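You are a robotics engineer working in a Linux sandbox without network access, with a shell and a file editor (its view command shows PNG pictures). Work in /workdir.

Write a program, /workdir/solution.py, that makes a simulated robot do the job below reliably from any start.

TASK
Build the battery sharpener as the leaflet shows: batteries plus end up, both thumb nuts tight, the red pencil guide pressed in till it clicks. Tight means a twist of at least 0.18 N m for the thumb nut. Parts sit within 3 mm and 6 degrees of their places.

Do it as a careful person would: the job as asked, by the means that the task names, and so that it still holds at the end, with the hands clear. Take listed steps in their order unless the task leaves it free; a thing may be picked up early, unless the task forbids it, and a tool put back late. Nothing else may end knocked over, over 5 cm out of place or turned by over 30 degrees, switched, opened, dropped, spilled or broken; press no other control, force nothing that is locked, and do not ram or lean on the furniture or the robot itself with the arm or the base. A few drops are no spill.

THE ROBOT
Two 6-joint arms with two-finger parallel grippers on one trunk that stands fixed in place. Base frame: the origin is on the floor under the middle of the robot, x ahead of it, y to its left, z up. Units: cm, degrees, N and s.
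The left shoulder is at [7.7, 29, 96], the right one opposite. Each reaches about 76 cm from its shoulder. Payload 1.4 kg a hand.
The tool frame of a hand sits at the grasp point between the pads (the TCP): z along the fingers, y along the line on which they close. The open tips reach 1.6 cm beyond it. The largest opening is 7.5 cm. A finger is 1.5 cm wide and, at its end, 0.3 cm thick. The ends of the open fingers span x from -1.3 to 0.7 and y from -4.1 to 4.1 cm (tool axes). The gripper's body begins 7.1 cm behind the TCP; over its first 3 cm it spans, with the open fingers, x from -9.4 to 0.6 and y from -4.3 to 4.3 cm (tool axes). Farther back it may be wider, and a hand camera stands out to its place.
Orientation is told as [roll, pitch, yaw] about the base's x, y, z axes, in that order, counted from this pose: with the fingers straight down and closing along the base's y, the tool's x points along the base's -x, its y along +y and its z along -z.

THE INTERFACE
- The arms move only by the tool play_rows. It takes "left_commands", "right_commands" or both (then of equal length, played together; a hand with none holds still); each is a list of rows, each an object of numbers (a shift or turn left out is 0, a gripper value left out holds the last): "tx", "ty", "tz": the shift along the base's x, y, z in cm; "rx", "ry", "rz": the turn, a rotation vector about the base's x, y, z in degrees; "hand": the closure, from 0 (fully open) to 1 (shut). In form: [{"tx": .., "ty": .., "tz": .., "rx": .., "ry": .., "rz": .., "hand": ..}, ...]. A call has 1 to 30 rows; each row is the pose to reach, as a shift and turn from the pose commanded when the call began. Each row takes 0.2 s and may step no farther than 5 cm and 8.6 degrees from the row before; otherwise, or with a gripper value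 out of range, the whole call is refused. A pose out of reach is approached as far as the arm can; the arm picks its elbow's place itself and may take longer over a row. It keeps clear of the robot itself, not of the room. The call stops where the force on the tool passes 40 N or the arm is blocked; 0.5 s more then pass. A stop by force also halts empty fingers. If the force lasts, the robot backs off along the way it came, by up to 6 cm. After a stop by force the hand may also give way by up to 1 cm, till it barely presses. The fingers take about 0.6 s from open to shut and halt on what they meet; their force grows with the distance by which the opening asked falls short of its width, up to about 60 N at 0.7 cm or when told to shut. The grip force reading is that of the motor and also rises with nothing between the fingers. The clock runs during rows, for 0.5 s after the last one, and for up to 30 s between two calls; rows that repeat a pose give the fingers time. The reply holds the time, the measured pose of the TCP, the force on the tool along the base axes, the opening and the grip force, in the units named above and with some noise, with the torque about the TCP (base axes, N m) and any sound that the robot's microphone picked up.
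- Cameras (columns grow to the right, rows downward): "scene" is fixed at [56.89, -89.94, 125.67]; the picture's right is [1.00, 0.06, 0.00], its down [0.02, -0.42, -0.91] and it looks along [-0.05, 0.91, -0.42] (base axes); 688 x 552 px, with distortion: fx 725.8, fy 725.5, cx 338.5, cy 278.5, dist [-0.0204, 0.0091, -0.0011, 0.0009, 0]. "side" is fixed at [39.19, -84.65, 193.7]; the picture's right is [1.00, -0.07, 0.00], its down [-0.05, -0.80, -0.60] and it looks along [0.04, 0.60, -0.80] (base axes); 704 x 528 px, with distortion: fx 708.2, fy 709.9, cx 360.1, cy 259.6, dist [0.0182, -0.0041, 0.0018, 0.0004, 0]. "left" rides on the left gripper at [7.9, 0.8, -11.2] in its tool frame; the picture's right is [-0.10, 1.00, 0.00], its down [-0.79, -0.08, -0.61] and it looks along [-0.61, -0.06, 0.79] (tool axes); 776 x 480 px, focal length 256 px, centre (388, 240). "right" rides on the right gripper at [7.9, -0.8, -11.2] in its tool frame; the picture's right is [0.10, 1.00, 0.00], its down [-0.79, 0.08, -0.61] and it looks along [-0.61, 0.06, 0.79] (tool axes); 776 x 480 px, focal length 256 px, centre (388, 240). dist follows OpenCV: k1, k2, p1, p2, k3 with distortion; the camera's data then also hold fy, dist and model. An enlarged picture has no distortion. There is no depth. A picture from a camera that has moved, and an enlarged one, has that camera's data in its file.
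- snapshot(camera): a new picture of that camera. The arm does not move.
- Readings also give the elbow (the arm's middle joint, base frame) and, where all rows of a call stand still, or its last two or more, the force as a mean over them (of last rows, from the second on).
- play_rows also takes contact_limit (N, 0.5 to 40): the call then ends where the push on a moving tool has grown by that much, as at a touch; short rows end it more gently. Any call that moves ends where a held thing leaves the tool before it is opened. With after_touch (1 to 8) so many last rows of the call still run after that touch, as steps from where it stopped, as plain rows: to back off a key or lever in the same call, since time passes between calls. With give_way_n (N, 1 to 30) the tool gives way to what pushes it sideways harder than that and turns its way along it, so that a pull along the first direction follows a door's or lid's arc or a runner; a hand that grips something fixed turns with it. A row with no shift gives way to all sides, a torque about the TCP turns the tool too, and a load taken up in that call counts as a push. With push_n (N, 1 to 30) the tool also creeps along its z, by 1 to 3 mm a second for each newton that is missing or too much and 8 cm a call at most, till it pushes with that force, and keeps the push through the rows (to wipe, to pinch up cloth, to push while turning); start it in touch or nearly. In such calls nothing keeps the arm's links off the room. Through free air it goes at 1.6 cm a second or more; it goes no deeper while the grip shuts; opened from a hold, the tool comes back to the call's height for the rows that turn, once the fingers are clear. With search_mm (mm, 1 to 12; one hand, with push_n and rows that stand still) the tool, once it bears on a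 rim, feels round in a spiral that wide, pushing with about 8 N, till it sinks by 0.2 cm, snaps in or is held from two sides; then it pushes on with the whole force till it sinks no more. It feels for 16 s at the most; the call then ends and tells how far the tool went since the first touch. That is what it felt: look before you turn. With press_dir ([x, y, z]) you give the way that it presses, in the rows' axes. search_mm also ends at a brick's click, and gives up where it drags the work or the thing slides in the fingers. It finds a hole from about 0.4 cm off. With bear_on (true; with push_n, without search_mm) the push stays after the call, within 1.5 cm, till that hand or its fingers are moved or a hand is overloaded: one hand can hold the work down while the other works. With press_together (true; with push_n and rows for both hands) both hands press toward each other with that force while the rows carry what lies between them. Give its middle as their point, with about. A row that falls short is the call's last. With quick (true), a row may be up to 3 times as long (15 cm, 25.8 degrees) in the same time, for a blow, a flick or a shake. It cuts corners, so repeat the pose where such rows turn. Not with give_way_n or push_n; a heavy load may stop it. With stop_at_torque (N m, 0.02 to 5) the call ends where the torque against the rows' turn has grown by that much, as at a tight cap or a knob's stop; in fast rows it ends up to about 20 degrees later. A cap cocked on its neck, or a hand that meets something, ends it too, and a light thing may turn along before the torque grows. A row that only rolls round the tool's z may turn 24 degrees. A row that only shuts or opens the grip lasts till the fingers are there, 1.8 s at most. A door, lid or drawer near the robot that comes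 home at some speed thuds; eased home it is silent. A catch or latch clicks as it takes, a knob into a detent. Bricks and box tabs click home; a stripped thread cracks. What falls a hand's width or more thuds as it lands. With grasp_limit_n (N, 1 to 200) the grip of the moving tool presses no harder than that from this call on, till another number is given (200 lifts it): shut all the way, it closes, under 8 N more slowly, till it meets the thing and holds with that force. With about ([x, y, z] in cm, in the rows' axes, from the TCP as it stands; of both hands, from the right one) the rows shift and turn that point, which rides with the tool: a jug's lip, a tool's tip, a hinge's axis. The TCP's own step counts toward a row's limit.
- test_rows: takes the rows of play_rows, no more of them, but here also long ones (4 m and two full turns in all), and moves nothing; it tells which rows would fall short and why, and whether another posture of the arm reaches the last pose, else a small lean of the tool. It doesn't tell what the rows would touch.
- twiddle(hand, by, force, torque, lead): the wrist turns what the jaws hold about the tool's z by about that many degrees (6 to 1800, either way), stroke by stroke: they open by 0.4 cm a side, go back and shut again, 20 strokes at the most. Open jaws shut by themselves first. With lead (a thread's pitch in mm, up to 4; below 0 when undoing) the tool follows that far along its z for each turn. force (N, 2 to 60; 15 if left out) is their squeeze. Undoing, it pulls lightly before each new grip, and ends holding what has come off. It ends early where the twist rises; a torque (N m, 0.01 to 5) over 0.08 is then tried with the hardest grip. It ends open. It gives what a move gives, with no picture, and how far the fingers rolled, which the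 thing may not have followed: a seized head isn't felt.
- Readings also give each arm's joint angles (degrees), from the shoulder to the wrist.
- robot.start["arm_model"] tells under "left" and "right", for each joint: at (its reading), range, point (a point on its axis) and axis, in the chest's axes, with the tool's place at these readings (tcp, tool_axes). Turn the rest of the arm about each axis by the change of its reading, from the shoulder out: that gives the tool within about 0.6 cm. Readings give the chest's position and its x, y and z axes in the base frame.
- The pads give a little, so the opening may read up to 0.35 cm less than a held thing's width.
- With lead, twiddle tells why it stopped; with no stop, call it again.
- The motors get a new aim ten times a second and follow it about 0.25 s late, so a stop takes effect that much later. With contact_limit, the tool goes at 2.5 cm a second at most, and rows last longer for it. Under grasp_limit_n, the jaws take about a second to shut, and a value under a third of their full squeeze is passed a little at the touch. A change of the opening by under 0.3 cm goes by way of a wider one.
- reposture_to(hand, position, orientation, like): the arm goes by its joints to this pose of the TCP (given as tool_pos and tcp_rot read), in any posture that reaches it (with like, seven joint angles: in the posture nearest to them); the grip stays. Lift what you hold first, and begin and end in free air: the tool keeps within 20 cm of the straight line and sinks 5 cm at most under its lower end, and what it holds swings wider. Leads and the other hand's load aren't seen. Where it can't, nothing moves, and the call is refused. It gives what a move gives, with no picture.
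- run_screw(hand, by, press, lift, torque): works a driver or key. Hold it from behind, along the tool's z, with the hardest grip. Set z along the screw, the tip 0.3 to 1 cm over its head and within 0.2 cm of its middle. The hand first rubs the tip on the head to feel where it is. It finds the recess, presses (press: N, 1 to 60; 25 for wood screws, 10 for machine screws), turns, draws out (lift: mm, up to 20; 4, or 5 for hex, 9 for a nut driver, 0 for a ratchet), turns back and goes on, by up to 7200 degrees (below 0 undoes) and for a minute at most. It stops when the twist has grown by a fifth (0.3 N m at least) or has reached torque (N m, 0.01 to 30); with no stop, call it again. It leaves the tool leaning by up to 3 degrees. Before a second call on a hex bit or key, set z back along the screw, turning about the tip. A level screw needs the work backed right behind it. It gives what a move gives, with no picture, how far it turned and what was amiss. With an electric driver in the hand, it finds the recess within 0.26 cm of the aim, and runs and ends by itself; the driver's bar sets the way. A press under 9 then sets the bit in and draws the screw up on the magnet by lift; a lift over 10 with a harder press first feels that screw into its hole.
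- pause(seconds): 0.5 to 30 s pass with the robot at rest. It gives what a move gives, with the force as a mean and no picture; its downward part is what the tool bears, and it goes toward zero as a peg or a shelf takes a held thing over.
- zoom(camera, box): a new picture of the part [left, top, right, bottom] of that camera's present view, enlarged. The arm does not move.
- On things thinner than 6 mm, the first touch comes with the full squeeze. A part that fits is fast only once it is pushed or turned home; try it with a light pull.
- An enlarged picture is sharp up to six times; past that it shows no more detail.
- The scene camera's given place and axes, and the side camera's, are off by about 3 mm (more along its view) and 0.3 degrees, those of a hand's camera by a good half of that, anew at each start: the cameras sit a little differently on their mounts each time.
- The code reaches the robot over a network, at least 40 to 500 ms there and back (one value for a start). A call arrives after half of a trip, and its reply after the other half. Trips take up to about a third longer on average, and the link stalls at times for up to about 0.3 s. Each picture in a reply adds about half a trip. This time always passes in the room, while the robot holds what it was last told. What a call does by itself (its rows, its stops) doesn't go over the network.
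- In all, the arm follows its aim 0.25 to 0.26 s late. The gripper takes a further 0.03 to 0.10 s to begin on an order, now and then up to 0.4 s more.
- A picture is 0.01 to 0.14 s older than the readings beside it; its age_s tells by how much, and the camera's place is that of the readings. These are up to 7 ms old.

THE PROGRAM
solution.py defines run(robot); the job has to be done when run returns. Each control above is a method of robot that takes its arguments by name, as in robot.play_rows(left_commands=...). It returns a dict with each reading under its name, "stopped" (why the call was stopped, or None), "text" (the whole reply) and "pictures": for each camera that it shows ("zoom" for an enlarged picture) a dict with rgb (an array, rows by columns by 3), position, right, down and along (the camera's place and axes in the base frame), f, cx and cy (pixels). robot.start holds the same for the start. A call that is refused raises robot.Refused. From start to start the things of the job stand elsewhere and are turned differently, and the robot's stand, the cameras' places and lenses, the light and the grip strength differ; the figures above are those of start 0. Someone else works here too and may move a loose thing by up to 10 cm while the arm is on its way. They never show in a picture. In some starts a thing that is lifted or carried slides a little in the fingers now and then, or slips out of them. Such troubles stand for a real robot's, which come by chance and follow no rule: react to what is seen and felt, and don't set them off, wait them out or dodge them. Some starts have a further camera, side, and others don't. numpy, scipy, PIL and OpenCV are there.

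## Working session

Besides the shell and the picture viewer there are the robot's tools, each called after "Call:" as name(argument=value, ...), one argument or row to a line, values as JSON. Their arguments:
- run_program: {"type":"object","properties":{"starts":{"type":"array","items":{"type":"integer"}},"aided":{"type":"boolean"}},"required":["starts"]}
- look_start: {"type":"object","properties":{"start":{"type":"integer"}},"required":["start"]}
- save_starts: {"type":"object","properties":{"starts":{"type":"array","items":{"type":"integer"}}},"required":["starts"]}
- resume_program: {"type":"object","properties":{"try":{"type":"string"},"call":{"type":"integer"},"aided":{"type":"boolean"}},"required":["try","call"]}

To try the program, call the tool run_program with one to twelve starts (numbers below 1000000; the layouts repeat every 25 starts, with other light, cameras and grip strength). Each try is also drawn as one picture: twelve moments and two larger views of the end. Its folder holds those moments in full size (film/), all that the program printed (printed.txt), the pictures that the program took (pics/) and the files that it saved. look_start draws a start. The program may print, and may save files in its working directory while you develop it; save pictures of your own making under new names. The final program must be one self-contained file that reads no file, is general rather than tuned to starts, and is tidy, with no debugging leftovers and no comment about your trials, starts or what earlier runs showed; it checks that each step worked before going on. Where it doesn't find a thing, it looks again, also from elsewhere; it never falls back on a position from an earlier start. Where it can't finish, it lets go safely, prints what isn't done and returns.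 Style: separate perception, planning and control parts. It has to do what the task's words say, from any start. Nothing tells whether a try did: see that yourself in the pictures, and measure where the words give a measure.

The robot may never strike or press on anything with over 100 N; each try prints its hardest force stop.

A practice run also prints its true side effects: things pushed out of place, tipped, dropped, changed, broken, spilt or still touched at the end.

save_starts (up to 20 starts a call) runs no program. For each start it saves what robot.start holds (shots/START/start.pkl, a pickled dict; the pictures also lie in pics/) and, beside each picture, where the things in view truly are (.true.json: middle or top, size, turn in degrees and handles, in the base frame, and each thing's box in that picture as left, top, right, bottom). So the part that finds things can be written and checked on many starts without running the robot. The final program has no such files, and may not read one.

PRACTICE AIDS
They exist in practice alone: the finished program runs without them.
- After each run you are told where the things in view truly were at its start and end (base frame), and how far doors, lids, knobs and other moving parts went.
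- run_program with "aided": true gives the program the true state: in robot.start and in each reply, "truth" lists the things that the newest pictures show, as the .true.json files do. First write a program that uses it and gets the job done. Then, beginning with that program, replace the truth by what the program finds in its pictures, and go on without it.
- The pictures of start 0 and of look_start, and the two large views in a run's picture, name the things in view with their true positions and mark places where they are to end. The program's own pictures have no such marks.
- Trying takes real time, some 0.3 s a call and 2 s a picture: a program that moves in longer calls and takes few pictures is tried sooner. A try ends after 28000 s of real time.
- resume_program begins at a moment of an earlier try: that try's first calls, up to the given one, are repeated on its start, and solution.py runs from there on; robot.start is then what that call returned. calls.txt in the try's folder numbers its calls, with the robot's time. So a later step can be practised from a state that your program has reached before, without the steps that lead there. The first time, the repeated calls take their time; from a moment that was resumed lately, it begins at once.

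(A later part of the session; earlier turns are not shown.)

```bash
cd /workdir; cat src/g_hand.py; cat dev/kit.py dev/full.py dev/build.py src/head.txt
```

```text
from f_plan import *
# ======================================================================================
# Control: one hand with its camera
# ======================================================================================

GENTLE = 20  # N; joint friction alone reads up to about 15


class Setback(Exception):
    """A move didn't work out; the suspect, if any, may not be where it was thought to be."""

    def __init__(self, reason, suspect=None):
        super().__init__(reason)
        self.suspect = suspect


class Hand:
    """Poses given to and told by a hand are true ones; read and aim are in the robot's own reckoning."""

    def __init__(self, robot, side, world):
        self.robot, self.side, self.world, self.chain = robot, side, world, Chain(robot.start, side)
        self.clicks, self.bad_poses = 0, []
        self.note(robot.start)
        self.aim, self.closure, self.held, self.hang = self.read, 0.0, None, 0.0
        self.lens = robot.start["pictures"][side]
        self.mount = self.told_mount = self.read.inverse() @ camera_pose(self.lens)

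    def note(self, reply):
        side = self.side
        turned = Rotation.from_euler("xyz", reply[f"{side}_tcp_rot"], degrees=True).as_matrix()
        self.read = Pose(reply[f"{side}_tool_pos"], turned @ FINGERS_DOWN)
        self.force = np.array(reply.get(f"{side}_mean force", reply[f"{side}_ft_force"]))
        self.torque, self.opening = np.array(reply[f"{side}_torque"]), reply[f"{side}_grip_width"]
        self.stopped, self.heard = reply.get("stopped"), str(reply.get("heard") or "")
        self.clicks += "snap" in self.heard or "click" in self.heard

    @property
    def pose(self):
        return self.chain.true_pose(self.read)

    @property
    def aimed(self):
        return self.chain.true_pose(self.aim)

    @property
    def pressing(self):
        """How far the hand is kept above where it would hang free; a cm is some 10 N."""
        return max(0.0, self.pose.p[2] - self.aimed.p[2] - self.hang)

    def play(self, poses, closures=None, **options):
        """Goes through the poses, a row for each; tells whether it got to the end."""
        readings = [self.chain.reading_for(pose) for pose in poses]
        closures = [self.closure] * len(poses) if closures is None else closures
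        for first in range(0, len(readings), 30):
            rows = []
            for reading, closure in zip(readings[first:first + 30], closures[first:]):
                twist = self.aim.twist_to(reading)
                rows.append(dict(zip(("tx", "ty", "tz", "rx", "ry", "rz", "hand"),
                                     map(float, (*twist[:3], *np.degrees(twist[3:]), closure)))))
            try:
                self.note(self.robot.play_rows(**{f"{self.side}_commands": rows}, **options))
            except self.robot.Refused as refusal:
                raise Setback(f"a move was refused ({refusal})") from refusal
            self.closure = rows[-1]["hand"]
            self.aim = self.aim_after([self.aim, *readings[first:first + 30]])
            trace(self, poses[first + len(rows) - 1], len(rows), options)  # dev
            if self.held and self.opening < GRIPS[self.held.kind].radius:
                raise Setback(f"the {self.held.kind} slipped out of the hand")
            if self.stopped:
                return False
        return True

    def aim_after(self, readings):
        """The pose that stays commanded after a call that was to pass through these readings."""
        if not self.stopped:
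            return readings[-1]
        if "line" not in self.stopped:
            return self.read
        passed = [a.moved(a.twist_to(b) * share) for a, b in zip(readings, readings[1:]) for share in np.linspace(0, 1, 9)]
        return min(passed, key=lambda pose: np.linalg.norm(pose.twist_to(self.read) * (1, 1, 1, 5, 5, 5)))

    def line(self, start, goal, step):
        twist = start.twist_to(goal)
        count = 1 + int(max(np.linalg.norm(twist[:3]) / step, np.degrees(np.linalg.norm(twist[3:])) / min(6, 4 * step)))
        return [start.moved(twist * (i + 1) / count) for i in range(count)]

    def move(self, goal, step=1.5, rest=0, **options):
        return self.play(self.line(self.aimed, goal, step) + [goal] * rest, **options)

    def settle(self, goal):
        """Comes to the goal in a dwindling spiral, which leaves friction and play evenly spread."""
        spiral = [goal.shifted(radius * direction(120 * i)) for i, radius in enumerate(np.linspace(0.35, 0.04, 9))]
        self.play(self.line(self.aimed, spiral[0], 1.0) + spiral[1:] + [goal] * 2)
        self.hang = self.pose.p[2] - self.aimed.p[2]

    def swing(self, pivot, degrees, sink=0.0, step=7.0, **options):
        """Turns the tool about the upright line through the pivot."""
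        twist = np.r_[0, 0, -sink, 0, 0, np.radians(degrees)]
        arc = [self.aimed.moved(twist * share, pivot) for share in np.linspace(0, 1, 2 + int(abs(degrees) / step))[1:]]
        return self.play(arc + arc[-1:] * 2, **options)

    def reach(self, goal, **options):
        """Moves slowly to the goal, and makes up for the way that it falls short."""
        if self.move(goal, step=0.5, rest=1, **options) and np.linalg.norm(goal.p - self.pose.p) > 0.12:
            self.move(self.aimed.shifted(0.8 * (goal.p - self.pose.p)), rest=1, **options)

    def sink(self, start, depth, rows, sway=0.17, rock=0.0, pivot=None, lead=(), **options):
        """Goes down from start, swaying in ever new directions and rocking by so many degrees about the pivot."""
        poses = list(lead)
        for row in range(1, rows + 1):
            fade = min(1, (rows - row) / 3)
            shift = sway * fade * np.sin(1.2 * row) * direction(23 * row) - UP * depth * min(1, row / (rows - 3))
            poses.append(start.moved(np.r_[shift, UP * np.radians(rock) * fade * np.sin(0.7 * row)], pivot))
        return self.play(poses, **options)

    def follow(self, route):
        poses = []
        for first, last in zip(route, route[1:]):
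            gap = stance_gap(first, last)
            if gap > 0.01:
                count = 1 + int(max(gap / 2.2, (abs(last - first)[[0, 3, 4, 5]]).sum() / 7))
                poses += [pose_of(self.chain, stance) for stance in np.linspace(first, last, count + 1)[1:]]
                poses.append(poses[-1])
        return self.play(poses)

    def travel(self, goal, thing=None):
        """Goes to the goal clear of everything, with the thing that it holds."""
        room = Room.of(self.world, self.world.group(thing) if thing else ())
        route = plan_route(self.chain, room, Load.of(self.opening, self.held), self.aimed, goal)
        if route is None:
            self.bad_poses.append(goal)
            raise Setback("there is no clear way")
        if not self.follow(route):
            raise Setback(f"the arm stopped on its way ({self.stopped})")
        if not thing and np.linalg.norm(self.aim.twist_to(self.read) * (1, 1, 1, 20, 20, 20)) > 0.5:
            self.aim = self.read
            self.move(goal)

    def park(self):
        """Goes high up to its own side; where it finds no clear way, it first rises straight."""
        goal = tool_pose((29, 1.3 * self.chain.foot[1], self.world.table + 31), -0.5 * self.chain.foot[1], 20)
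        for tries_left in range(4, -1, -1):
            try:
                return self.travel(goal) if np.linalg.norm(self.pose.p - goal.p) > 2 else None
            except Setback:
                if not tries_left:
                    raise
                self.move(self.pose.shifted(3 * UP - 0.5 * direction(heading(self.pose.p - self.chain.foot))), contact_limit=GENTLE)

    def open(self, width):
        self.held = None
        return self.play([self.aimed] * 2, [1 - width / MOST_OPEN] * 2)

    def shut(self, force):
        return self.play([self.aimed] * 3, [1.0] * 3, grasp_limit_n=force)

    def spans(self, kind):
        """Whether the shut fingers stand as far apart as they do on this kind of thing."""
        return abs(self.opening + 0.15 - 2 * GRIPS[kind].radius) < 0.4

    def view_from(self, tool):
        """The camera's geometry with the tool at this pose."""
        return View.of(self.lens, tool @ self.mount)

    def screens(self):
        return [piece.at(self.pose, 0.08) for piece in finger_pieces(self.opening) + PALM[:2]]

    def look(self, points=None):
        """A picture, enlarged round the points if any are given."""
        if points is None:
            picture = self.robot.snapshot(camera=self.side)["pictures"][self.side]
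        else:
            box = zoom_box(self.view_from(self.pose), points)
            picture = self.robot.zoom(camera=self.side, box=box)["pictures"]["zoom"]
        self.read = camera_pose(picture) @ self.told_mount.inverse()
        return View.of(picture, self.pose @ self.mount, self.screens())

    def find_mount(self):
        """Measures how the camera sits on the gripper, if the fingers are plain to see."""
        view = self.look(self.pose(list(itertools.product((-2.5, 1), (-5, 5), (-1, 2.2)))))
        mount, quality = fit_mount(View(view.rgb, view.focal, view.centre, self.told_mount), self.opening)
        log("mount", self.side, quality, self.told_mount.twist_to(mount) * [1, 1, 1, 57, 57, 57])  # dev
        if quality > 0.7:
            self.mount = mount


def zoom_box(view, points):
    """The part of a view, of its own proportions, that holds the points."""
    pixels = np.clip(view.project(points)[0], 0, view.size)
    low, high = pixels.min(0), pixels.max(0)
    size = view.size * np.clip(1.08 * ((high - low) / view.size).max(), 1 / 6, 1)
    corner = np.clip((low + high - size) / 2, 0, view.size - size)
    return [int(value) for value in (*corner, *(corner + size))]


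class Scout:
    """Looks the table over with all cameras."""

    HIGH, LOW = (31, 35), (9, 18)  # the hand's heights over the table: above everything, and as at work

    def __init__(self, robot, world, hands):
        self.robot, self.world, self.hands = robot, world, hands
        self.cameras = {name: View.of(picture) for name, picture in robot.start["pictures"].items() if name in ("scene", "side")}

    def bulk(self, without=None):
        return [piece for hand in self.hands if hand is not without for piece in hand.chain.bulk(hand.read, hand.opening)]

    def fixed_shots(self):
        return [Shot(View.of(self.robot.snapshot(camera=name)["pictures"][name], camera.pose, self.bulk()))
                for name, camera in self.cameras.items()]

    def views_from_afar(self, body, points):
        """Enlarged views of a body and the points from the fixed cameras, each posed so that it shows the body where it is."""
        for name, camera in self.cameras.items():
            picture = self.robot.zoom(camera=name, box=zoom_box(camera, np.vstack([body.corners, points])))["pictures"]["zoom"]
            view = View.of(picture, camera.pose, self.bulk())
            seen = sight([view], [body], [], (0.6, 0.6, 0.6, 0.01, 0.01, 0.01), 1.5)
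            log("afar", name, seen.quality, seen.count, body.pose.twist_to(seen.pose) * [1, 1, 1, 57, 57, 57], show("afar", view, [body.at(seen.pose)]))  # dev
            if seen.quality > 0.55 and seen.count > 100:
                view.place(body.pose @ seen.pose.inverse() @ view.pose)
                yield view

    def hand_shot(self, hand):
        view = hand.look()
        view.screens += self.bulk(hand)
        return Shot(view, hand)

    def tour(self, shots, hand, marks, count, heights):
        """Yields shots of the marks from new places, and parks the hand."""
        taken = [hand.chain.true_pose(shot.read) for shot in shots if shot.hand is hand]
        for tool in plan_views(self.world, hand, marks, count, heights, taken):
            try:
                hand.travel(tool)
            except Setback:
                continue
            hand.settle(tool)
            if hand.mount is hand.told_mount:
                hand.find_mount()
            yield self.hand_shot(hand)
        hand.park()

    def table_marks(self, middle, radius):
        points = cells_at(self.world.table + 1)[::8, ::8].reshape(-1, 3)
        near = points[np.linalg.norm((points - middle)[:, :2], axis=1) < radius]
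        on_top = beyond(self.world.table_edges, near) < 2
        return near[on_top] if on_top.any() else near

    def take_in(self, shots, shot):
        shots.append(shot)
        shot.find_bearings(self.world)
        adjust(self.world, shots, [hand.chain for hand in self.hands])
        shot.measure(self.world, 0.5)
        adjust(self.world, shots, [hand.chain for hand in self.hands])
        log("shot", shot.hand.side, len(shot.sightings), shot.told.twist_to(shot.view.pose) * [1, 1, 1, 57, 57, 57], show("shot", shot.view, [b for b in self.world.things if b.shape.edges]))  # dev

    def take_stock(self, shots):
        """Finds the table and all things on it anew."""
        world, views = self.world, [shot.view for shot in shots]
        world.table_edges, world.things = find_table(views, world.table), []
        world.find_missing(views)
        for radius in (1.5, 0.6):
            for shot in shots:
                shot.measure(world, radius)
            adjust(world, shots, [hand.chain for hand in self.hands])
        log("stock", world.missing, SCORES[-18:], show("stock", shots[0].view, [b for b in self.world.things if b.shape.edges]))  # dev

    def survey(self):
        """Finds the things, and measures on them how the hands differ from their readings."""
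        world = self.world
        for hand in self.hands:
            hand.park()
            hand.find_mount()
        shots = self.fixed_shots()
        self.take_stock(shots)
        for hand in self.hands:
            self.take_in(shots, self.hand_shot(hand))
        for _ in range(3):
            middle = np.median([thing.pose.p for thing in world.things] or [(50, 0, 0)], axis=0)
            for hand in self.hands:
                for shot in self.tour(shots, hand, self.table_marks(middle, 42), 2, self.HIGH):
                    self.take_in(shots, shot)
            self.take_stock(shots)
            if not world.missing:
                break
        if {"base", "hood", "leaflet"} & set(world.missing):
            raise Setback(f"can't find the {', '.join(world.missing)}")
        for hand in self.hands:
            marks = np.array([thing.pose(UP * (thing.height + 0.1)) for thing in world.things if thing.kind in GRIPS])
            for shot in self.tour(shots, hand, marks, 5, self.LOW):
                self.take_in(shots, shot)
        self.cameras = {name: shot.view for name, shot in zip(self.cameras, shots)}
        log("WORLD", world.table, [(t.kind, *map(float, t.pose.p[:2].round(1)), round(t.pose.yaw)) for t in world.things])  # dev

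    def look_again(self, suspect=None):
        """Makes sure of where everything stands, above all the suspect; what isn't found is sought from further places."""
        world = self.world
        for hand in sorted(self.hands, key=lambda hand: hand.pose.p[2]):
            hand.park()
        shots, lost = self.fixed_shots() + [self.hand_shot(hand) for hand in self.hands], [suspect] if suspect else []
        for radius in (13, 25, 45):
            middle, radius = (lost[0].pose.p, radius) if lost else (world.base.pose.p, 45)
            hands = sorted(self.hands, key=lambda hand: np.linalg.norm(hand.chain.foot - middle))[:1 if radius < 20 else 2]
            for hand in hands if lost or world.missing else []:
                shots += self.tour(shots, hand, self.table_marks(middle, radius), 2, self.HIGH)
            world.find_missing([shot.view for shot in shots])
            lost = world.find_moved([shot.view for shot in shots], suspect)
            if not lost and not world.missing:
                break
        for radius in (1.5, 0.6):
            for shot in shots:
                shot.measure(world, radius)
            adjust(world, shots, [])
        log("AGAIN", [t.kind for t in lost], world.missing, [show("again", shot.view, [b for b in self.world.things if b.shape.edges]) for shot in shots])  # dev
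"""Development helpers: logging, overlays, world seeded from the truth."""
import os
os.environ.setdefault('OMP_NUM_THREADS','1');os.environ.setdefault('OPENBLAS_NUM_THREADS','1')
import sys;sys.path[:0]=['/workdir/src','/workdir/dev']
import builtins,pickle,time,json,glob,ctypes
try:
    _c=ctypes.CDLL('libc.so.6');_c.mallopt(-1,1<<25);_c.mallopt(-3,1<<25)
except Exception: pass
import numpy as np
from PIL import Image
np.set_printoptions(precision=2,suppress=True,linewidth=250)
T0=time.time();LOG=[None];COUNT=[0];CALLS=[0]
def log(*a):
    builtins.print('[%4d c%d]'%(time.time()-T0,CALLS[0]),*[('%.2f'%x if isinstance(x,(float,np.floating)) else x) for x in a],file=LOG[0] or sys.stdout,flush=True)
def trace(h,goal,n,opt):
    e=goal.twist_to(h.pose)
    snd=h.heard and 'HEARD '+h.heard
    log('   .',h.side[0],n,'to',goal.p,'err',e[:3],'%.1fdeg'%np.degrees(np.linalg.norm(e[3:])),'F',h.force.round(0),'T',h.torque,'w',h.opening,opt or '',h.stopped or '',snd or '')
def show(tag,view,bodies,others=()):
    from c_vision import outline
    im=(255*(view.rgb/255)**.7).astype(np.uint8)
    for b in bodies:
        l=outline(view,[b],[o for o in [*bodies,*others] if o is not b],b.pose.p,5)
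        for u,v in np.rint(l.pixels).astype(int): im[v,u]=(255,255,0)
    COUNT[0]+=1;os.makedirs('ov',exist_ok=True)
    Image.fromarray(im[::-1,::-1] if im.shape[1]==776 else im).save('ov/%03d_%s.jpg'%(COUNT[0],tag.replace(' ','_')),quality=90)
    return COUNT[0]
builtins.log=log;builtins.trace=trace;builtins.show=show
class Counting:
    def __init__(s,robot): s._r=robot;s.start=robot.start;s.Refused=robot.Refused;s.last=robot.start
    def __getattr__(s,k):
        f=getattr(s._r,k)
        def g(**kw):
            r=f(**kw);CALLS[0]+=1;s.last=r;return r
        return g
KIND={'sharpener base':'base','sharpener hood':'hood'}
def truth_of(st):
    T={}
    for f in glob.glob('/workdir/shots/%d/pics/*.true.json'%st):
        for t in json.load(open(f))['things']: T[t['name'],tuple(t['centre'])]=t
    return list(T.values())
def bodies_of(truth):
    from b_models import Body,upright
    return [Body(KIND.get(t['name'],t['name']),upright([*t['centre'][:2],t['foot_top_z'][0]],t['yaw'])) for t in truth]
class Fake:
    Refused=Exception
    def __init__(s,st): s.start=pickle.load(open('/workdir/shots/%d/start.pkl'%st,'rb'))
"""The whole program with logging."""
from kit import *
import kit,traceback,h_job
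def run(robot):
    LOG[0]=open('log.txt','a')
    try: h_job.run(Counting(robot))
    except Exception: log(traceback.format_exc());print('ERROR',traceback.format_exc()[-300:])
    log('##### end cpu',time.process_time(),'rss',__import__('resource').getrusage(0).ru_maxrss//1000)
#!/usr/bin/env python3
"""Joins the parts into one program."""
import re,sys
parts='a_geometry b_models c_vision d_detect e_chain e_survey f_plan g_hand h_job'.split()
out=[open('/workdir/src/head.txt').read().rstrip('\n')]
for i,p in enumerate(parts):
    lines=[l.rstrip('\n') for l in open('/workdir/src/%s.py'%p) if not re.match(r'from [a-h]_\w+ import \*',l) and not l.rstrip().endswith('# dev')]
    out.append(('\n\n' if i else '\n')+'\n'.join(lines).strip('\n'))
open(sys.argv[1],'w').write('\n'.join(out)+'\n')
"""Builds the battery sharpener.

The parts are found with all cameras, and the hands' errors are measured on them. Then each part
is taken up, lined up with its seat by the hand's camera, worked down and checked. The thumb nuts
are run down and tightened against a torque stop, and the pencil guide is pressed till it clicks.
"""
```

```bash
cd /workdir; cat src/e_survey.py src/e_chain.py
```

```text
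from e_chain import *
# ======================================================================================
# Perception, part 3: what stands where, worked out together with the cameras' errors
# ======================================================================================

# What there is to find, the plainest first.
INVENTORY = ["hood", "base", "leaflet", "motor block", "battery", "battery", "pencil guide", "thumb nut", "thumb nut",
             "idler gear", "gear deck", "drive gear", "shavings cup", "ring gear", "cutter head", "spacer", "spacer", "spacer"]
# What goes with a thing, and how the two lie relative to the spot of the table that they stand on.
COMPANIONS = {"motor block": [Body("motor block", Pose()), Body("motor", Pose(UP * 0.6))],
              "leaflet": [Body("leaflet", LEAFLET_SLANT), Body("leaflet's foot", Pose())]}


class World:
    """What is known of the table: the things on it, and which of them are fitted to the base."""

    def __init__(self):
        self.table = TABLE_HEIGHT
        self.table_edges = ANYWHERE
        self.things = []
        self.fitted = []

    @property
    def base(self):
        return self.loose("base")[0]

    @property
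    def frame(self):
        """The big parts by which the sharpener's pose is seen."""
        return self.fitted_as("hood") or [self.base, *self.fitted_as("gear deck")]

    def loose(self, kind):
        return [thing for thing in self.things if thing.kind == kind and thing not in self.fitted]

    def fitted_as(self, kind):
        return [thing for thing in self.fitted if thing.kind == kind]

    def group(self, thing):
        """The thing with all that moves with it."""
        if thing.kind == "base":
            return [thing, *self.fitted]
        return [thing, *(rider for rider in thing.riders if rider not in self.fitted)]

    @property
    def standing(self):
        """The things that stand on the table itself."""
        carried = [body for thing in self.things for body in self.group(thing)[1:]]
        return [thing for thing in self.things if thing not in carried]

    def bodies(self, without=()):
        return [body for body in [*self.things, BEAM] if body not in without]

    def put(self, thing, pose):
        move = pose @ thing.pose.inverse()
        for body in self.group(thing):
            body.pose = Pose(move(body.pose.p), proper(move.R @ body.pose.R))

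    def stand(self, thing, pose):
        """Notes that a thing stands upright at about this pose."""
        self.put(thing, upright((*pose.p[:2], self.table if thing in self.standing else thing.pose.p[2]), pose.yaw))

    def lose(self, thing, pose):
        """Notes that a thing has fallen from this pose."""
        for body in self.things:
            body.riders = [rider for rider in body.riders if rider is not thing]
        self.fitted = [body for body in self.fitted if body is not thing]
        self.stand(thing, pose)

    def foreseen(self, pose, steps):
        """The world as it would be with the base at this pose and these first steps done."""
        then, used = copy.copy(self), {"base", *(step.kind for step in steps)}
        then.fitted = [Body(step.kind, pose @ Pose(step.seat)) for step in steps]
        then.things = [self.base.at(pose), *then.fitted, *(thing for thing in self.things if thing.kind not in used)]
        return then

    def edge_room(self, points):
        """How far inside the table's edge the outermost of the points lies."""
        return -beyond(self.table_edges, points).max()

    @property
    def missing(self):
        """The kinds, one for each piece, that haven't been found."""
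        return list((Counter(INVENTORY) - Counter(thing.kind for thing in self.things)).elements())

    def find_missing(self, views):
        for kind in self.missing:
            model = COMPANIONS.get(kind, [Body(kind, Pose())])
            pose, score = locate(views, model, self.things, self.table, self.table_edges)
            SCORES.append((kind, round(float(score), 2)))  # dev
            if score > PRESENT:
                first, *first.riders = placed(model, pose)
                self.things += [first, *first.riders]

    def find_moved(self, views, suspect):
        """Seeks the suspect, and whatever else isn't seen in its place; tells which things stay lost."""
        lost = []
        for thing in self.standing:
            group = self.group(thing)
            others = [body for body in self.things if body not in group]
            score, weight = presence(views, group, others, self.table)
            if suspect in group or (weight > 0.4 and score < PRESENT + 0.06):
                spot = upright((*thing.pose.p[:2], self.table), thing.pose.yaw)
                model = placed(group, spot.inverse())
                pose, better = locate(views, model, others, self.table, self.table_edges, spot.p)
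                log("seek", thing.kind, score, weight, "->", better, thing.pose.p, pose.p, pose.yaw)  # dev
                if better > max(PRESENT, score + 0.03):
                    self.put(thing, pose @ model[0].pose)
                elif score < PRESENT:
                    lost.append(thing)
        if suspect in self.fitted[-1:] and not lost:
            score, weight = presence(views, [suspect], [body for body in self.things if body is not suspect], self.table)
            if weight > 0.4 and score < 0.35:
                self.lose(suspect, suspect.pose)
                return self.find_moved(views, suspect)
        return lost
SCORES = []  # dev


def register(view, world, seed):
    """The camera's pose near the supposed one that best lays the things' paints on its picture (a random search)."""
    chance, marks = np.random.default_rng(seed), []
    for thing in world.standing:
        corners = Body(thing.kind, Pose()).corners
        points = thing.pose(chance.uniform(corners.min(0), corners.max(0), (400, 3)))
        marks.append((points[contains(thing, points)][:16], evidence_of(view, [thing]) + 0.3, ball_round(thing.kind)[1] ** 0.5))
    points = chance.permutation(cells_at(world.table)[beyond(world.table_edges, CELLS) < -1])[:400]
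    marks.append((points[~hidden_from(view.pose.p, points, world.bodies())], likeness(view, "table") - 1, 8.0))
    spread = np.repeat((0.6, np.radians(4)), 3)
    best, width = np.zeros(6), np.eye(6)
    for blur in (8, 6, 4, 3, 2, 1.5, 1.5):
        trials = best + chance.normal(size=(800, 6)) @ width.T
        axes = Rotation.from_rotvec(trials[:, 3:] * spread[3:]).as_matrix() @ view.pose.R
        scores = -0.03 * (trials ** 2).sum(1)
        for points, image, weight in marks:
            local = (points - view.pose.p - (trials * spread)[:, None, :3]) @ axes
            pixels = view.focal * local[..., :2] / np.maximum(local[..., 2:], 1) + view.centre - 0.5
            values = pick_pixels(cv2.GaussianBlur(image * unscreened(view), (0, 0), blur), pixels) * view.shows(pixels, local[..., 2])
            scores += weight * values.mean(1)
        elite = trials[np.argsort(-scores)[:40]]
        best, width = elite.mean(0), np.linalg.cholesky(1.5 * np.cov(elite.T))
    return view.pose.moved(best * spread)


class Shot:
    """A view in a survey, from a fixed camera or from that of a hand."""

    def __init__(self, view, hand=None):
        self.view, self.hand, self.chain, self.read = view, hand, hand and hand.chain, hand and hand.read
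        self.told, self.sightings = view.pose, {}
        self.spread = np.repeat((0.12, np.radians(0.25)) if hand else (0.3, np.radians(0.3)), 3)

    def expected(self, errors=None):
        return self.chain.true_pose(self.read, errors) @ self.hand.mount if self.hand else self.told

    def sensitivity(self):
        """How the camera moves with each of the chain's errors."""
        pose, steps = self.expected(), 1e-4 * np.eye(len(self.chain.errors))
        return np.transpose([pose.twist_to(self.expected(self.chain.errors + step)) / 1e-4 for step in steps])

    def measure(self, world, radius):
        """Notes where the view shows each thing relative to the camera, and how surely; tells the share that it found."""
        self.sightings, due = {}, 0
        for thing in world.standing:
            group = world.group(thing)
            others = world.bodies(group)
            match, weight = paint_match(self.view, group, others, world.table, radius)
            due += weight >= 0.15
            if match < 0.5 or weight < 0.15:
                continue
            seen = sight([self.view], [body for body in group if body.shape.edges], others, ROUGHLY, radius)
            if seen.quality > 0.35 and seen.count > 8:
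                floor = information_of((0.05, 0.05, 0.05, 0.01, 0.01, 0.005 if thing.kind in TURNED_PARTS else 1e3), np.eye(3))
                information = seen.information - seen.information @ np.linalg.solve(seen.information + floor, seen.information)
                self.sightings[thing] = self.view.pose.inverse() @ seen.pose, information
        return len(self.sightings) / (due + 0.5)

    def find_bearings(self, world):
        """Measures a new view; where that finds little, the camera is taken to be far off and its pose is sought."""
        best = self.measure(world, 1.5), self.view.pose, self.sightings
        for attempt in range(3 if self.chain else 0):
            if best[0] > 0.75:
                break
            self.view.place(self.told)
            self.view.place(register(self.view, world, attempt))
            best = max(best, (self.measure(world, 1.5), self.view.pose, self.sightings), key=lambda one: len(one[2]))
        self.view.place(best[1])
        self.sightings = best[2]


def adjust(world, shots, chains):
    """Moves the things, the cameras and the chains' errors so that all sightings agree (Gauss-Newton).

    Without chains, the table's height stays too.
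    """
    things = world.standing
    sizes = [1] + [3] * len(things) + [len(Chain.USUAL_ERRORS)] * len(chains) + [6] * len(shots)
    slots = {key: np.arange(end - size, end) for key, size, end in zip(["table", *things, *chains, *shots], sizes, np.cumsum(sizes))}
    for tolerance in (300, 100, 30, 10, 10):
        normal, pull = np.zeros((sum(sizes), sum(sizes))), np.zeros(sum(sizes))

        def add(columns, slopes, miss, information):
            normal[np.ix_(columns, columns)] += slopes.T @ information @ slopes
            pull[columns] -= slopes.T @ information @ miss

        if chains:
            add(slots["table"], np.eye(1), np.array([world.table - TABLE_HEIGHT]), np.eye(1) / 0.3 ** 2)
        else:
            add(slots["table"], np.eye(1), np.zeros(1), np.eye(1) * 1e8)
        for thing in things:
            add(slots[thing], np.eye(3), np.zeros(3), np.diag([0.1, 0.1, 10]))
        for chain in chains:
            add(slots[chain], np.eye(len(chain.errors)), chain.errors - chain.USUAL_ERRORS, np.diag(chain.ERROR_SPREAD ** -2))
        for shot in shots:
            camera, columns, slopes = shot.view.pose, slots[shot], np.eye(6)
            if shot.chain in chains:
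                columns, slopes = np.r_[columns, slots[shot.chain]], np.c_[slopes, -shot.sensitivity]
            add(columns, slopes, shot.expected().twist_to(camera), np.diag(shot.spread ** -2))
            for thing, (local, information) in shot.sightings.items():
                seen = camera @ local
                miss = thing.pose.twist_to(seen)
                if thing.kind not in TURNED_PARTS:
                    miss[3:] = np.cross(thing.pose.R[:, 2], seen.R[:, 2])
                lever = np.eye(6)
                lever[:3, 3:] = np.cross(seen.p - camera.p, np.eye(3))
                add(np.r_[slots[shot], slots[thing], slots["table"]], np.c_[lever, -np.eye(6)[:, [0, 1, 5, 2]]], miss,
                    information / (1 + miss @ information @ miss / tolerance))
                MISS[id(shot), id(thing)] = miss @ information @ miss, thing.kind, miss.reshape(2, 3) @ thing.pose.R, np.diag(information)  # dev
        step = np.linalg.solve(normal, pull)
        world.table += step[0]
        for thing in things:
            x, y, yaw = step[slots[thing]]
            world.put(thing, thing.pose.moved(np.array([x, y, step[0], 0, 0, yaw])))
        for chain in chains:
            chain.errors = chain.errors + step[slots[chain]]
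        for shot in shots:
            shot.view.place(shot.view.pose.moved(step[slots[shot]]))
MISS = {}  # dev
from d_detect import *
# ======================================================================================
# Arm model: kinematics, and the error between the readings and the true hand
# ======================================================================================


class Chain:
    """One arm. Joints: swing, shoulder, elbow (0 is straight), wrist pitch, wrist bend, roll."""

    # Spread of the error terms: joint zeros, sag under weight, arm's foot, tool's seat.
    ERROR_SPREAD = np.r_[np.radians([2, 3, 4, 4, 3, 3]), np.radians([0.3, 0.5, 0.7, 0.5]),
                         [1.0] * 3, np.radians([1.0] * 3), [0.4] * 3, np.radians([0.5, 0.5, 1.5])]
    USUAL_ERRORS = ERROR_SPREAD * np.r_[[0] * 6, 0.2, -0.5, 1.3, -1.1, [0] * 12]

    def __init__(self, start, side):
        model = start["arm_model"][side]
        real = [i for i, axis in enumerate(model["axis"]) if any(axis)]
        chest = Pose(start["chest position"], proper(np.transpose(start["chest axes"])))
        points = chest(np.array(model["point"])[real])
        axes = np.array(model["axis"])[real] @ chest.R.T
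        tool = chest @ Pose(model["tcp"], proper(np.transpose(model["tool_axes"])))
        wrist = points[4] + axes[4] * ((points[3] - points[4]) @ axes[4])
        self.foot = np.r_[points[0, :2], points[1, 2]]
        self.links = np.linalg.norm(np.diff([self.foot, *points[1:4], wrist], axis=0), axis=1)
        self.tip = tool.R.T @ (tool.p - wrist)
        self.errors = self.USUAL_ERRORS.copy()
        joints = self.solve(tool)[0]
        signs = np.sign((self.forward(joints)[2] * axes).sum(1))
        travel = np.array(model["range"])[real] - np.array(model["at"])[real, None]
        self.limits = np.sort(joints[:, None] + signs[:, None] * np.radians(travel), axis=1)
        self.limits[2, 0] = 0.0

    def forward(self, joints):
        """Tool pose, with a point on each joint's axis and the axes."""
        swing, bend, roll = joints[0], joints[4], joints[5]
        out = np.array([np.cos(swing), np.sin(swing), 0.0])
        across = np.array([-out[1], out[0], 0.0])
        pitches = np.r_[np.pi / 2, np.cumsum(joints[1:4])]
        steps = self.links[:, None] * (np.outer(np.sin(pitches), out) + np.outer(np.cos(pitches), UP))
        points = self.foot + np.cumsum(steps, axis=0)
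        bent = turn(UP * swing) @ turn([0, pitches[3], 0]) @ turn([bend, 0, 0])
        R = bent @ turn(UP * roll)
        return (Pose(points[3] + R @ self.tip, R), np.vstack([self.foot, points, points[3]]),
                np.array([UP, across, across, across, bent[:, 0], bent[:, 2]]))

    def solve(self, tool):
        """Joints for a tool pose, and by how much the pose lies beyond the stretched arm."""
        offset, upper, fore, wrist = self.links
        x, y, z = tool.p - tool.R @ self.tip - self.foot
        swing = np.arctan2(y, x)
        M = turn(-UP * swing) @ tool.R
        pitch = np.arctan2(M[0, 2], M[2, 2]) % (2 * np.pi)
        out, up = np.hypot(x, y) - offset - wrist * np.sin(pitch), z - wrist * np.cos(pitch)
        span = np.hypot(out, up)
        elbow = np.arccos(np.clip((span ** 2 - upper ** 2 - fore ** 2) / (2 * upper * fore), -1, 1))
        shoulder = np.arctan2(out, up) - np.arctan2(fore * np.sin(elbow), upper + fore * np.cos(elbow))
        joints = [swing, shoulder, elbow, pitch - shoulder - elbow,
                  np.arcsin(np.clip(-M[1, 2], -1, 1)), np.arctan2(M[1, 0], M[1, 1])]
        return np.array(joints), span - upper - fore

    def joint_error(self, joints, errors):
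        levers = np.sin(np.cumsum(joints[1:4]))
        loads = np.cumsum((levers * [7.0, 4.5, 1.0])[::-1])[::-1]
        sag = np.r_[0, errors[6:10] * np.r_[loads - [7.0, 4.0, 0.0], np.sin(joints[4])], 0]
        return errors[:6] + sag

    def mounts(self, errors):
        return Pose().moved(errors[10:16], self.foot), Pose().moved(errors[16:22])

    def true_pose(self, read, errors=None):
        """Where the tool truly is when it reads so."""
        errors = self.errors if errors is None else errors
        joints = self.solve(read)[0]
        foot, seat = self.mounts(errors)
        rest = self.forward(joints)[0].inverse() @ read
        return foot @ self.forward(joints + self.joint_error(joints, errors))[0] @ rest @ seat

    def joints_for(self, tool):
        """Joint readings that put the tool truly there, and their margin to the limits (degrees)."""
        foot, seat = self.mounts(self.errors)
        true, excess = self.solve(foot.inverse() @ tool @ seat.inverse())
        joints = true - self.joint_error(true - self.joint_error(true, self.errors), self.errors)
        margins = np.degrees(np.minimum(joints - self.limits[:, 0], self.limits[:, 1] - joints))
        margins[2] = 0.5 * min(margins[2], np.degrees(true[2]))
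        return joints, (margins.min() if excess < 0 else min(margins.min(), -excess))

    def reading_for(self, tool):
        return self.forward(self.joints_for(tool)[0])[0]

    def bulk(self, read, opening):
        """Convex pieces that surely hold the arm and its gripper."""
        points, cube = self.forward(self.solve(read)[0])[1], block(*[(-3.8, 3.8)] * 3).corners
        links = [Convex(np.vstack([a + cube, b + cube])) for a, b in zip(points[:4], points[1:5])]
        return links + [piece.at(self.true_pose(read), 1.0) for piece in finger_pieces(opening) + PALM]
```

```bash
cd /workdir; cat src/a_geometry.py src/b_models.py
```

```text
import contextlib
import copy
import functools
import itertools
from collections import Counter, namedtuple

import cv2
import numpy as np
from scipy.spatial import ConvexHull
from scipy.spatial.transform import Rotation

cv2.setNumThreads(1)

# ======================================================================================
# Geometry (cm; degrees where a name says yaw or tilt, else radians)
# ======================================================================================

UP = np.array([0.0, 0.0, 1.0])
FINGERS_DOWN = np.diag([-1.0, 1.0, -1.0])


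def turn(vector):
    """Rotation matrix of a rotation vector."""
    return cv2.Rodrigues(np.array(vector, float))[0]


def turn_vector(matrix):
    return Rotation.from_matrix(matrix).as_rotvec()


def unit(vector):
    return np.asarray(vector, float) / (np.linalg.norm(vector) + 1e-12)


def wrap(degrees):
    return (degrees + 180.0) % 360.0 - 180.0


def heading(vector):
    return float(np.degrees(np.arctan2(vector[1], vector[0])))


def direction(yaw):
    return np.array([np.cos(np.radians(yaw)), np.sin(np.radians(yaw)), 0.0])


class Pose:
    """A rigid placement: position p and axes R."""

    def __init__(self, p=(0, 0, 0), R=None):
        self.p = np.array(p, float)
        self.R = np.eye(3) if R is None else np.array(R, float)

    def __matmul__(self, other):
        return Pose(self.p + self.R @ other.p, self.R @ other.R)

    def __call__(self, points):
        return np.asarray(points) @ self.R.T + self.p

    def inverse(self):
        return Pose(-self.R.T @ self.p, self.R.T)

    def shifted(self, shift):
        return Pose(self.p + shift, self.R)

    def lifted(self, height):
        return self.shifted(UP * height)

    def moved(self, twist, pivot=None):
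        """Shifted by twist[:3] and turned by twist[3:] about the pivot (else its own origin)."""
        pivot = self.p if pivot is None else pivot
        R = turn(twist[3:])
        return Pose(pivot + twist[:3] + R @ (self.p - pivot), R @ self.R)

    def twist_to(self, other):
        return np.r_[other.p - self.p, turn_vector(other.R @ self.R.T)]

    @property
    def yaw(self):
        return heading(self.R[:, 0])

    @property
    def lean(self):
        """Degrees between its z axis and the vertical."""
        return float(np.degrees(np.arccos(np.clip(self.R[2, 2], -1, 1))))


def upright(p, yaw=0.0):
    return Pose(p, turn(UP * np.radians(yaw)))


def tool_pose(p, yaw, tilt):
    """Fingers closing level, leaning by tilt from straight down toward the heading yaw."""
    return Pose(p, turn(UP * np.radians(yaw)) @ turn([0, -np.radians(tilt), 0]) @ FINGERS_DOWN)


def yaw_and_tilt(tool):
    yaw = heading(tool.R[:, 1]) - 90.0
    return wrap(yaw), float(np.degrees(np.arctan2(tool.R[:, 2] @ direction(yaw), -tool.R[2, 2])))


def proper(axes):
    """The rotation matrix nearest to rounded axes (columns)."""
    u, _, vt = np.linalg.svd(np.array(axes, float))
    return u @ vt
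from a_geometry import *
# ======================================================================================
# Models: the parts, each with its origin at the middle of its foot, and the gripper
# ======================================================================================

# Solids hide things, are kept clear of, and have a paint.
Tube = namedtuple("Tube", "bore radius z0 z1 paint x y", defaults=(0, 0))
Box = namedtuple("Box", "half_x half_y z0 z1 paint x y", defaults=(0, 0))
# Edges are what a picture shows of a shape.
Rim = namedtuple("Rim", "radius z x y", defaults=(0, 0))
Flanks = namedtuple("Flanks", "radius z0 z1 x y", defaults=(0, 0))
Line = namedtuple("Line", "a b")
Teeth = namedtuple("Teeth", "count root tip root_share tip_share z")
Shape = namedtuple("Shape", "solids edges")


def polyline(*corners):
    return [Line(a, b) for a, b in zip(corners, corners[1:])]


def frame(half_x, half_y, z):
    return polyline(*[(a * half_x, b * half_y, z) for a, b in ((1, 1), (-1, 1), (-1, -1), (1, -1), (1, 1))])


def posts(half_x, half_y, z0, z1):
    return [Line((x, y, z0), (x, y, z1)) for x in (-half_x, half_x) for y in (-half_y, half_y)]


POST, DRIVE_PIN, IDLER_PIN = (-8.2, 0.0), (-4.4, 0.0), (-0.5, 0.0)
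RODS = ((2.4, 3.6), (2.4, -3.6))
WELLS = ((6.6, 2.2), (6.6, -2.2))
PINS = ((POST, 4.4), (DRIVE_PIN, 3.3), (IDLER_PIN, 3.2), (RODS[0], 12.1), (RODS[1], 12.1))
DECK_X, MOTOR_X = -2.6, 1.5
COLLAR_X = MOTOR_X - DECK_X

SHAPES = {
    "base": Shape(
        [Box(9.5, 5, 0.3, 1.42, "blue"), Box(9.35, 4.85, 1.42, 1.6, "blue"), Box(9.3, 4.8, 0, 0.3, "black"),
         *[Tube(0, 0.3, 1.6, top, "steel", *xy) for xy, top in PINS],
         *[Tube(1.34, 1.66, 1.6, 3.58, "black", *xy) for xy in WELLS]],
        [*frame(9.45, 4.93, 1.46), *frame(9.5, 5, 0.4),
         *[Flanks(0.295, 1.8, top - (1.3 if top > 10 else 0.3), *xy) for xy, top in PINS],
         *[edge for xy in RODS for edge in (Rim(0.295, 10.87, *xy), Flanks(0.285, 11.0, 11.95, *xy), Rim(0.2, 12.1, *xy))],
         *[edge for xy in WELLS for edge in (Rim(1.66, 1.63, *xy), Rim(1.63, 3.55, *xy), Rim(1.34, 3.45, *xy),
                                             Flanks(1.66, 1.65, 3.5, *xy))]]),
    "drive gear": Shape(
        [Tube(0, 2.4, 0, 0.68, "white"), Tube(0, 0.8, 0.68, 2.75, "white"), Tube(0, 0.49, 2.75, 3.5, "white")],
        [Teeth(50, 2.385, 2.6, 0.63, 0.33, 0.68), Rim(0.8, 0.68), Rim(0.8, 1.93), Rim(0.78, 2.74), Flanks(0.8, 0.7, 2.7),
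         Flanks(0.49, 2.78, 3.3), Rim(0.49, 2.76)]),
    "idler gear": Shape(
        [Tube(0.33, 1.3, 0, 0.67, "orange"), Tube(0.33, 0.65, 0.67, 1.68, "orange")],
        [Teeth(28, 1.285, 1.5, 0.63, 0.33, 0.67), Rim(0.65, 0.67), Rim(0.63, 1.66), Rim(0.33, 1.68), Flanks(0.65, 0.7, 1.6)]),
    "spacer": Shape(
        [Tube(0.33, 0.7, 0, 2, "black")],
        [Rim(0.7, 0.04), Rim(0.7, 1.95), Rim(0.66, 2), Rim(0.42, 2), Rim(0.335, 1.91), Flanks(0.7, 0.05, 1.95)]),
    "gear deck": Shape(
        [Box(6.4, 4.4, 0, 0.35, "grey"), Tube(1.43, 1.74, 0.35, 1.83, "grey", COLLAR_X)],
        [*frame(6.4, 4.4, 0.35), *frame(6.4, 4.4, 0), Rim(0.85, 0.35, DRIVE_PIN[0] - DECK_X),
         *[Rim(0.35, 0.35, x - DECK_X, y) for x, y in (POST, *RODS)],
         Rim(1.74, 0.35, COLLAR_X), Rim(1.72, 1.8, COLLAR_X), Rim(1.43, 1.71, COLLAR_X), Flanks(1.74, 0.35, 1.75, COLLAR_X)]),
    "motor": Shape(
        [Tube(0, 0.6, 0, 2.2, "brass"), Tube(0, 1.4, 2.2, 5.65, "shaded"), Tube(0, 1.4, 5.65, 6.15, "black"),
         Tube(0, 0.4, 6.15, 6.4, "brass")],
        [Flanks(1.4, 2.35, 6.1), Rim(1.4, 2.27), Rim(1.4, 5.64), Rim(1.37, 6.15), Rim(0.4, 6.4)]),
    "motor block": Shape(
        [Box(2.75, 2.75, 0, 2.8, "wood")],
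        [*frame(2.75, 2.75, 2.8), *frame(2.75, 2.75, 0), *posts(2.75, 2.75, 0.1, 2.7)]),
    "cutter head": Shape(
        [Tube(0, 1.3, 0, 1.08, "steel"), Tube(0, 1.1, 1.08, 4.4, "shaded"), Tube(0, 1.3, 4.4, 5.24, "steel"),
         Tube(0.42, 0.8, 5.24, 6, "steel")],
        [Rim(1.3, 0.03), Rim(1.28, 1.06), Flanks(1.3, 0.05, 1.0), Rim(1.3, 4.43), Rim(1.28, 5.22), Flanks(1.3, 4.45, 5.2),
         Rim(0.8, 5.24), Rim(0.78, 5.98), Rim(0.56, 6), Rim(0.415, 5.85), Flanks(0.8, 5.3, 5.95)]),
    "shavings cup": Shape(
        [Tube(2.48, 2.8, 0, 5.38, "smoke"), Tube(1.35, 2.8, 0, 0.3, "smoke")],
        [Rim(2.8, 0.03), Rim(2.78, 5.36), Rim(2.48, 5.36), Flanks(2.8, 0.05, 5.3)]),
    "ring gear": Shape(
        [Tube(1.45, 2.42, 0, 0.65, "black"), Tube(1.45, 2.8, 0.65, 1.4, "black")],
        [Rim(2.8, 0.67), Rim(2.78, 1.38), Flanks(2.8, 0.7, 1.35)]),
    "battery": Shape(
        [Tube(0, 1.31, 0, 3.33, "green"), Tube(0, 1.31, 3.33, 4.7, "label"), Tube(0, 1.22, 4.7, 4.84, "steel"),
         Tube(0, 0.345, 4.84, 5, "steel")],
        [Rim(1.31, 0.2), Rim(1.31, 3.33), Rim(1.31, 4.67), Rim(1.215, 4.84), Rim(0.345, 5), Rim(0.345, 4.84),
         Flanks(1.31, 0.2, 4.6)]),
    "hood": Shape(
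        [Box(9.5, 4.9, 0, 9.04, "blue"), Box(9.5, 5, 9.04, 9.3, "white"), Tube(0.98, 1.78, 9.3, 10.9, "blue", DRIVE_PIN[0])],
        [*frame(9.5, 5, 9.3), *frame(9.5, 5, 9.04), *frame(9.5, 4.9, 0), *posts(9.47, 4.87, 0.2, 8.9),
         *[Rim(0.365, 9.3, *xy) for xy in RODS], Rim(1.78, 9.3, DRIVE_PIN[0]), Rim(1.76, 10.88, DRIVE_PIN[0]),
         Rim(0.975, 10.81, DRIVE_PIN[0]), Flanks(1.78, 9.3, 10.8, DRIVE_PIN[0])]),
    "thumb nut": Shape(
        [Tube(0.33, 0.9, 0, 0.38, "brass"), Tube(0.33, 1.24, 0.38, 1.48, "brass")],
        [Teeth(30, 1.23, 1.3, 0.65, 0.35, 1.48), Teeth(30, 1.23, 1.3, 0.65, 0.35, 0.38), Rim(0.336, 1.48),
         Flanks(1.3, 0.42, 1.44)]),
    "pencil guide": Shape(
        [Tube(0, 0.95, 0, 0.94, "red"), Tube(0.45, 1.4, 0.94, 1.9, "red")],
        [Rim(0.95, 0.05), Flanks(0.95, 0.1, 0.9), Rim(1.4, 0.96), Rim(1.38, 1.88), Rim(0.8, 1.9), Flanks(1.4, 1.0, 1.85)]),
    "rod's tip": Shape([Tube(0, 0.29, 0, 1.2, "steel")], [Flanks(0.285, 0.1, 1.05), Rim(0.285, 1.1), Rim(0.2, 1.2)]),
    "leaflet": Shape(
        [Box(21, 14.85, -0.4, 0, "print", 0, 14.85)],
        polyline((-21, 0, 0), (21, 0, 0), (21, 29.7, 0), (-21, 29.7, 0), (-21, 0, 0))),
    "leaflet's foot": Shape([Box(21, 8, 0, 0.3, "white", 0, 8.5)], []),
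    "fingertip": Shape(
        [Box(0.4, 0.05, 0, 1.2, "black", 0, 0.15)],
        polyline((-1.95, 0.01, -0.06), (-0.48, 0.01, 1.57), (0.56, 0.01, 1.59), (0.64, 0.27, 1.61), (0.64, 0.76, -1.19),
                 (0.68, 1.58, -3.2))),
    "robot's beam": Shape([Box(13.5, 44, 78.5, 85.2, "black", 3.3), Tube(0, 3, 85.2, 150, "black", -5),
                           *[Tube(0, 5, 85.2, 100, "black", 6, y) for y in (30, -30)]], []),
}
LEAFLET_SLANT = Pose(UP * 0.3, turn([np.radians(60), 0, 0]))

# Where a part is gripped: radius, the band of heights that the fingers may touch, squeeze (N), axes to choose from.
Grip = namedtuple("Grip", "radius floor top force axes", defaults=(((0, 0),),))
GRIPS = {
    "base": Grip(0.3, 9.4, 12.0, 60, RODS),
    "idler gear": Grip(0.65, 0.95, 1.65, 30),
    "drive gear": Grip(0.8, 1.0, 2.7, 30),
    "spacer": Grip(0.7, 0.55, 1.95, 30),
    "gear deck": Grip(1.74, 0.6, 1.8, 60, ((COLLAR_X, 0),)),
    "cutter head": Grip(1.3, 3.7, 5.2, 30),
    "motor": Grip(1.4, 4.3, 6.1, 30),
    "shavings cup": Grip(2.8, 3.4, 5.3, 25),
    "ring gear": Grip(2.8, 0.6, 1.38, 30),
    "battery": Grip(1.31, 2.8, 4.7, 30),
    "hood": Grip(1.78, 9.55, 10.85, 60, ((DRIVE_PIN[0], 0),)),
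    "thumb nut": Grip(1.3, 0.5, 1.45, 30),
    "pencil guide": Grip(1.4, 1.05, 1.85, 40),
}
WEIGHTS = {"base": 8.0, "hood": 3.0}  # N; the other parts are light
# The heights over their seats at which these parts may be let go.
DROPS = {"spacer": np.arange(0, 3.6, 0.5), "gear deck": (0, 0.5, 1.0), "thumb nut": (0.55,), "pencil guide": (0.45,)}
TURNED_PARTS = {"base", "gear deck", "hood", "motor block", "leaflet"}  # the others are round

# The leaflet's steps. A seat is the part's foot on the base; gates are the heights above it at
# which the part meets a pin or a bore on its way down; the mate is the part that leads it there.
Step = namedtuple("Step", "kind seat gates mate")
STEPS = [
    Step("idler gear", (*IDLER_PIN, 1.6), (1.6,), "base"),
    Step("drive gear", (*DRIVE_PIN, 1.6), (1.7,), "base"),
    Step("spacer", (*POST, 1.6), (2.8,), "base"),
    *[Step("spacer", (*rod, 1.6), (10.5,), "base") for rod in RODS],
    Step("gear deck", (DECK_X, 0, 3.6), (8.5, 7.3, 1.5), "base"),
    Step("cutter head", (*DRIVE_PIN, 4.35), (0.75,), "drive gear"),
    Step("motor", (MOTOR_X, 0, 1.7), (3.7, 1.5), "gear deck"),
    Step("shavings cup", (*DRIVE_PIN, 3.95), (6.4, 1.5), "cutter head"),
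    Step("ring gear", (*DRIVE_PIN, 8.68), (1.7, 0.9), "shavings cup"),
    *[Step("battery", (*well, 1.6), (2.0,), "base") for well in WELLS],
    Step("hood", (0, 0, 1.6), (10.5, 2.4, 1.5), "base"),
    *[Step("thumb nut", (*rod, 10.9), (1.2,), "hood") for rod in RODS],
    Step("pencil guide", (*DRIVE_PIN, 11.56), (0.94,), "hood"),
]
STEP_OF = {step.kind: step for step in STEPS}


class Body:
    """A shape at a pose; riders are the bodies that go where it goes."""

    def __init__(self, kind, pose):
        self.kind, self.pose, self.shape, self.riders = kind, pose, SHAPES[kind], []

    def at(self, pose):
        return Body(self.kind, pose)

    @property
    def corners(self):
        """Corners of the boxes round its solids."""
        return self.pose(np.vstack([bounds(solid) for solid in self.shape.solids]))

    @property
    def height(self):
        return max(solid.z1 for solid in self.shape.solids)


BEAM = Body("robot's beam", Pose())
TABLE_HEIGHT = 74.0  # give or take what the survey finds


def half_sizes(solid):
    return solid[:2] if isinstance(solid, Box) else (solid.radius, solid.radius)


def bounds(solid):
    a, b = half_sizes(solid)
    return np.array(list(itertools.product((solid.x - a, solid.x + a), (solid.y - b, solid.y + b), (solid.z0, solid.z1))))


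@functools.lru_cache(None)
def ball_round(kind):
    corners = Body(kind, Pose()).corners
    middle = (corners.min(0) + corners.max(0)) / 2
    return middle, np.linalg.norm(corners - middle, axis=1).max()


class Convex:
    """A convex piece: its corners, and its faces as rows (normal, offset), positive outside."""

    def __init__(self, corners, faces=None):
        self.corners = np.array(corners, float)
        self.faces = np.unique(ConvexHull(self.corners).equations.round(5), axis=0) if faces is None else faces

    def at(self, pose, grown=0.0):
        normals = self.faces[:, :3] @ pose.R.T
        return Convex(pose(self.corners), np.c_[normals, self.faces[:, 3] - normals @ pose.p - grown])


def block(xs, ys, zs):
    return Convex(list(itertools.product(xs, ys, zs)))


def prism(radius, zs, x=0.0, y=0.0):
    return Convex([1.04 * radius * direction(a) + (x, y, z) for a in range(15, 360, 30) for z in zs])


def finger(sign, sections):
    """A piece of a finger of the shut gripper, from its sections (z, least x, greatest x, thickness)."""
    return Convex([(x, sign * y, z) for z, back, front, thick in sections for x in (back, front) for y in (0, thick)])


FINGER_SECTIONS = ((1.62, -0.55, 0.63, 0.3), (0.3, -1.75, 0.68, 0.53), (-1.2, -3.3, 0.7, 0.8), (-3.2, -6.0, 0.8, 1.7),
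                   (-4.8, -10.0, 1.1, 2.6), (-7.1, -10.0, 1.2, 2.6))
FINGERS = [(sign, finger(sign, FINGER_SECTIONS[a:b])) for sign in (1, -1) for a, b in ((0, 3), (2, 4), (3, 6))]
PALM = [block((-9.4, 0.8), (-4.3, 4.3), (-10.1, -6.4)), prism(3.2, (-23, -10), x=-4.4),
        block((-1.5, 7.5), (-1.0, 1.0), (-14.2, -12.2)), block((7.0, 10.3), (-2.2, 2.2), (-14.2, -10.8))]
PAD = np.array([(x, 0, z) for z in np.linspace(-0.3, 1.6, 14) for x in np.linspace(max(-1.5, 0.9 * z - 1.92), 0.6, 9)])
MOST_OPEN = 7.5


def finger_pieces(opening):
    return [piece.at(Pose((0, sign * opening / 2, 0))) for sign, piece in FINGERS]


@functools.lru_cache(None)
def hull_of(solid):
    return Convex(bounds(solid)) if isinstance(solid, Box) else prism(solid.radius, (solid.z0, solid.z1), solid.x, solid.y)
```

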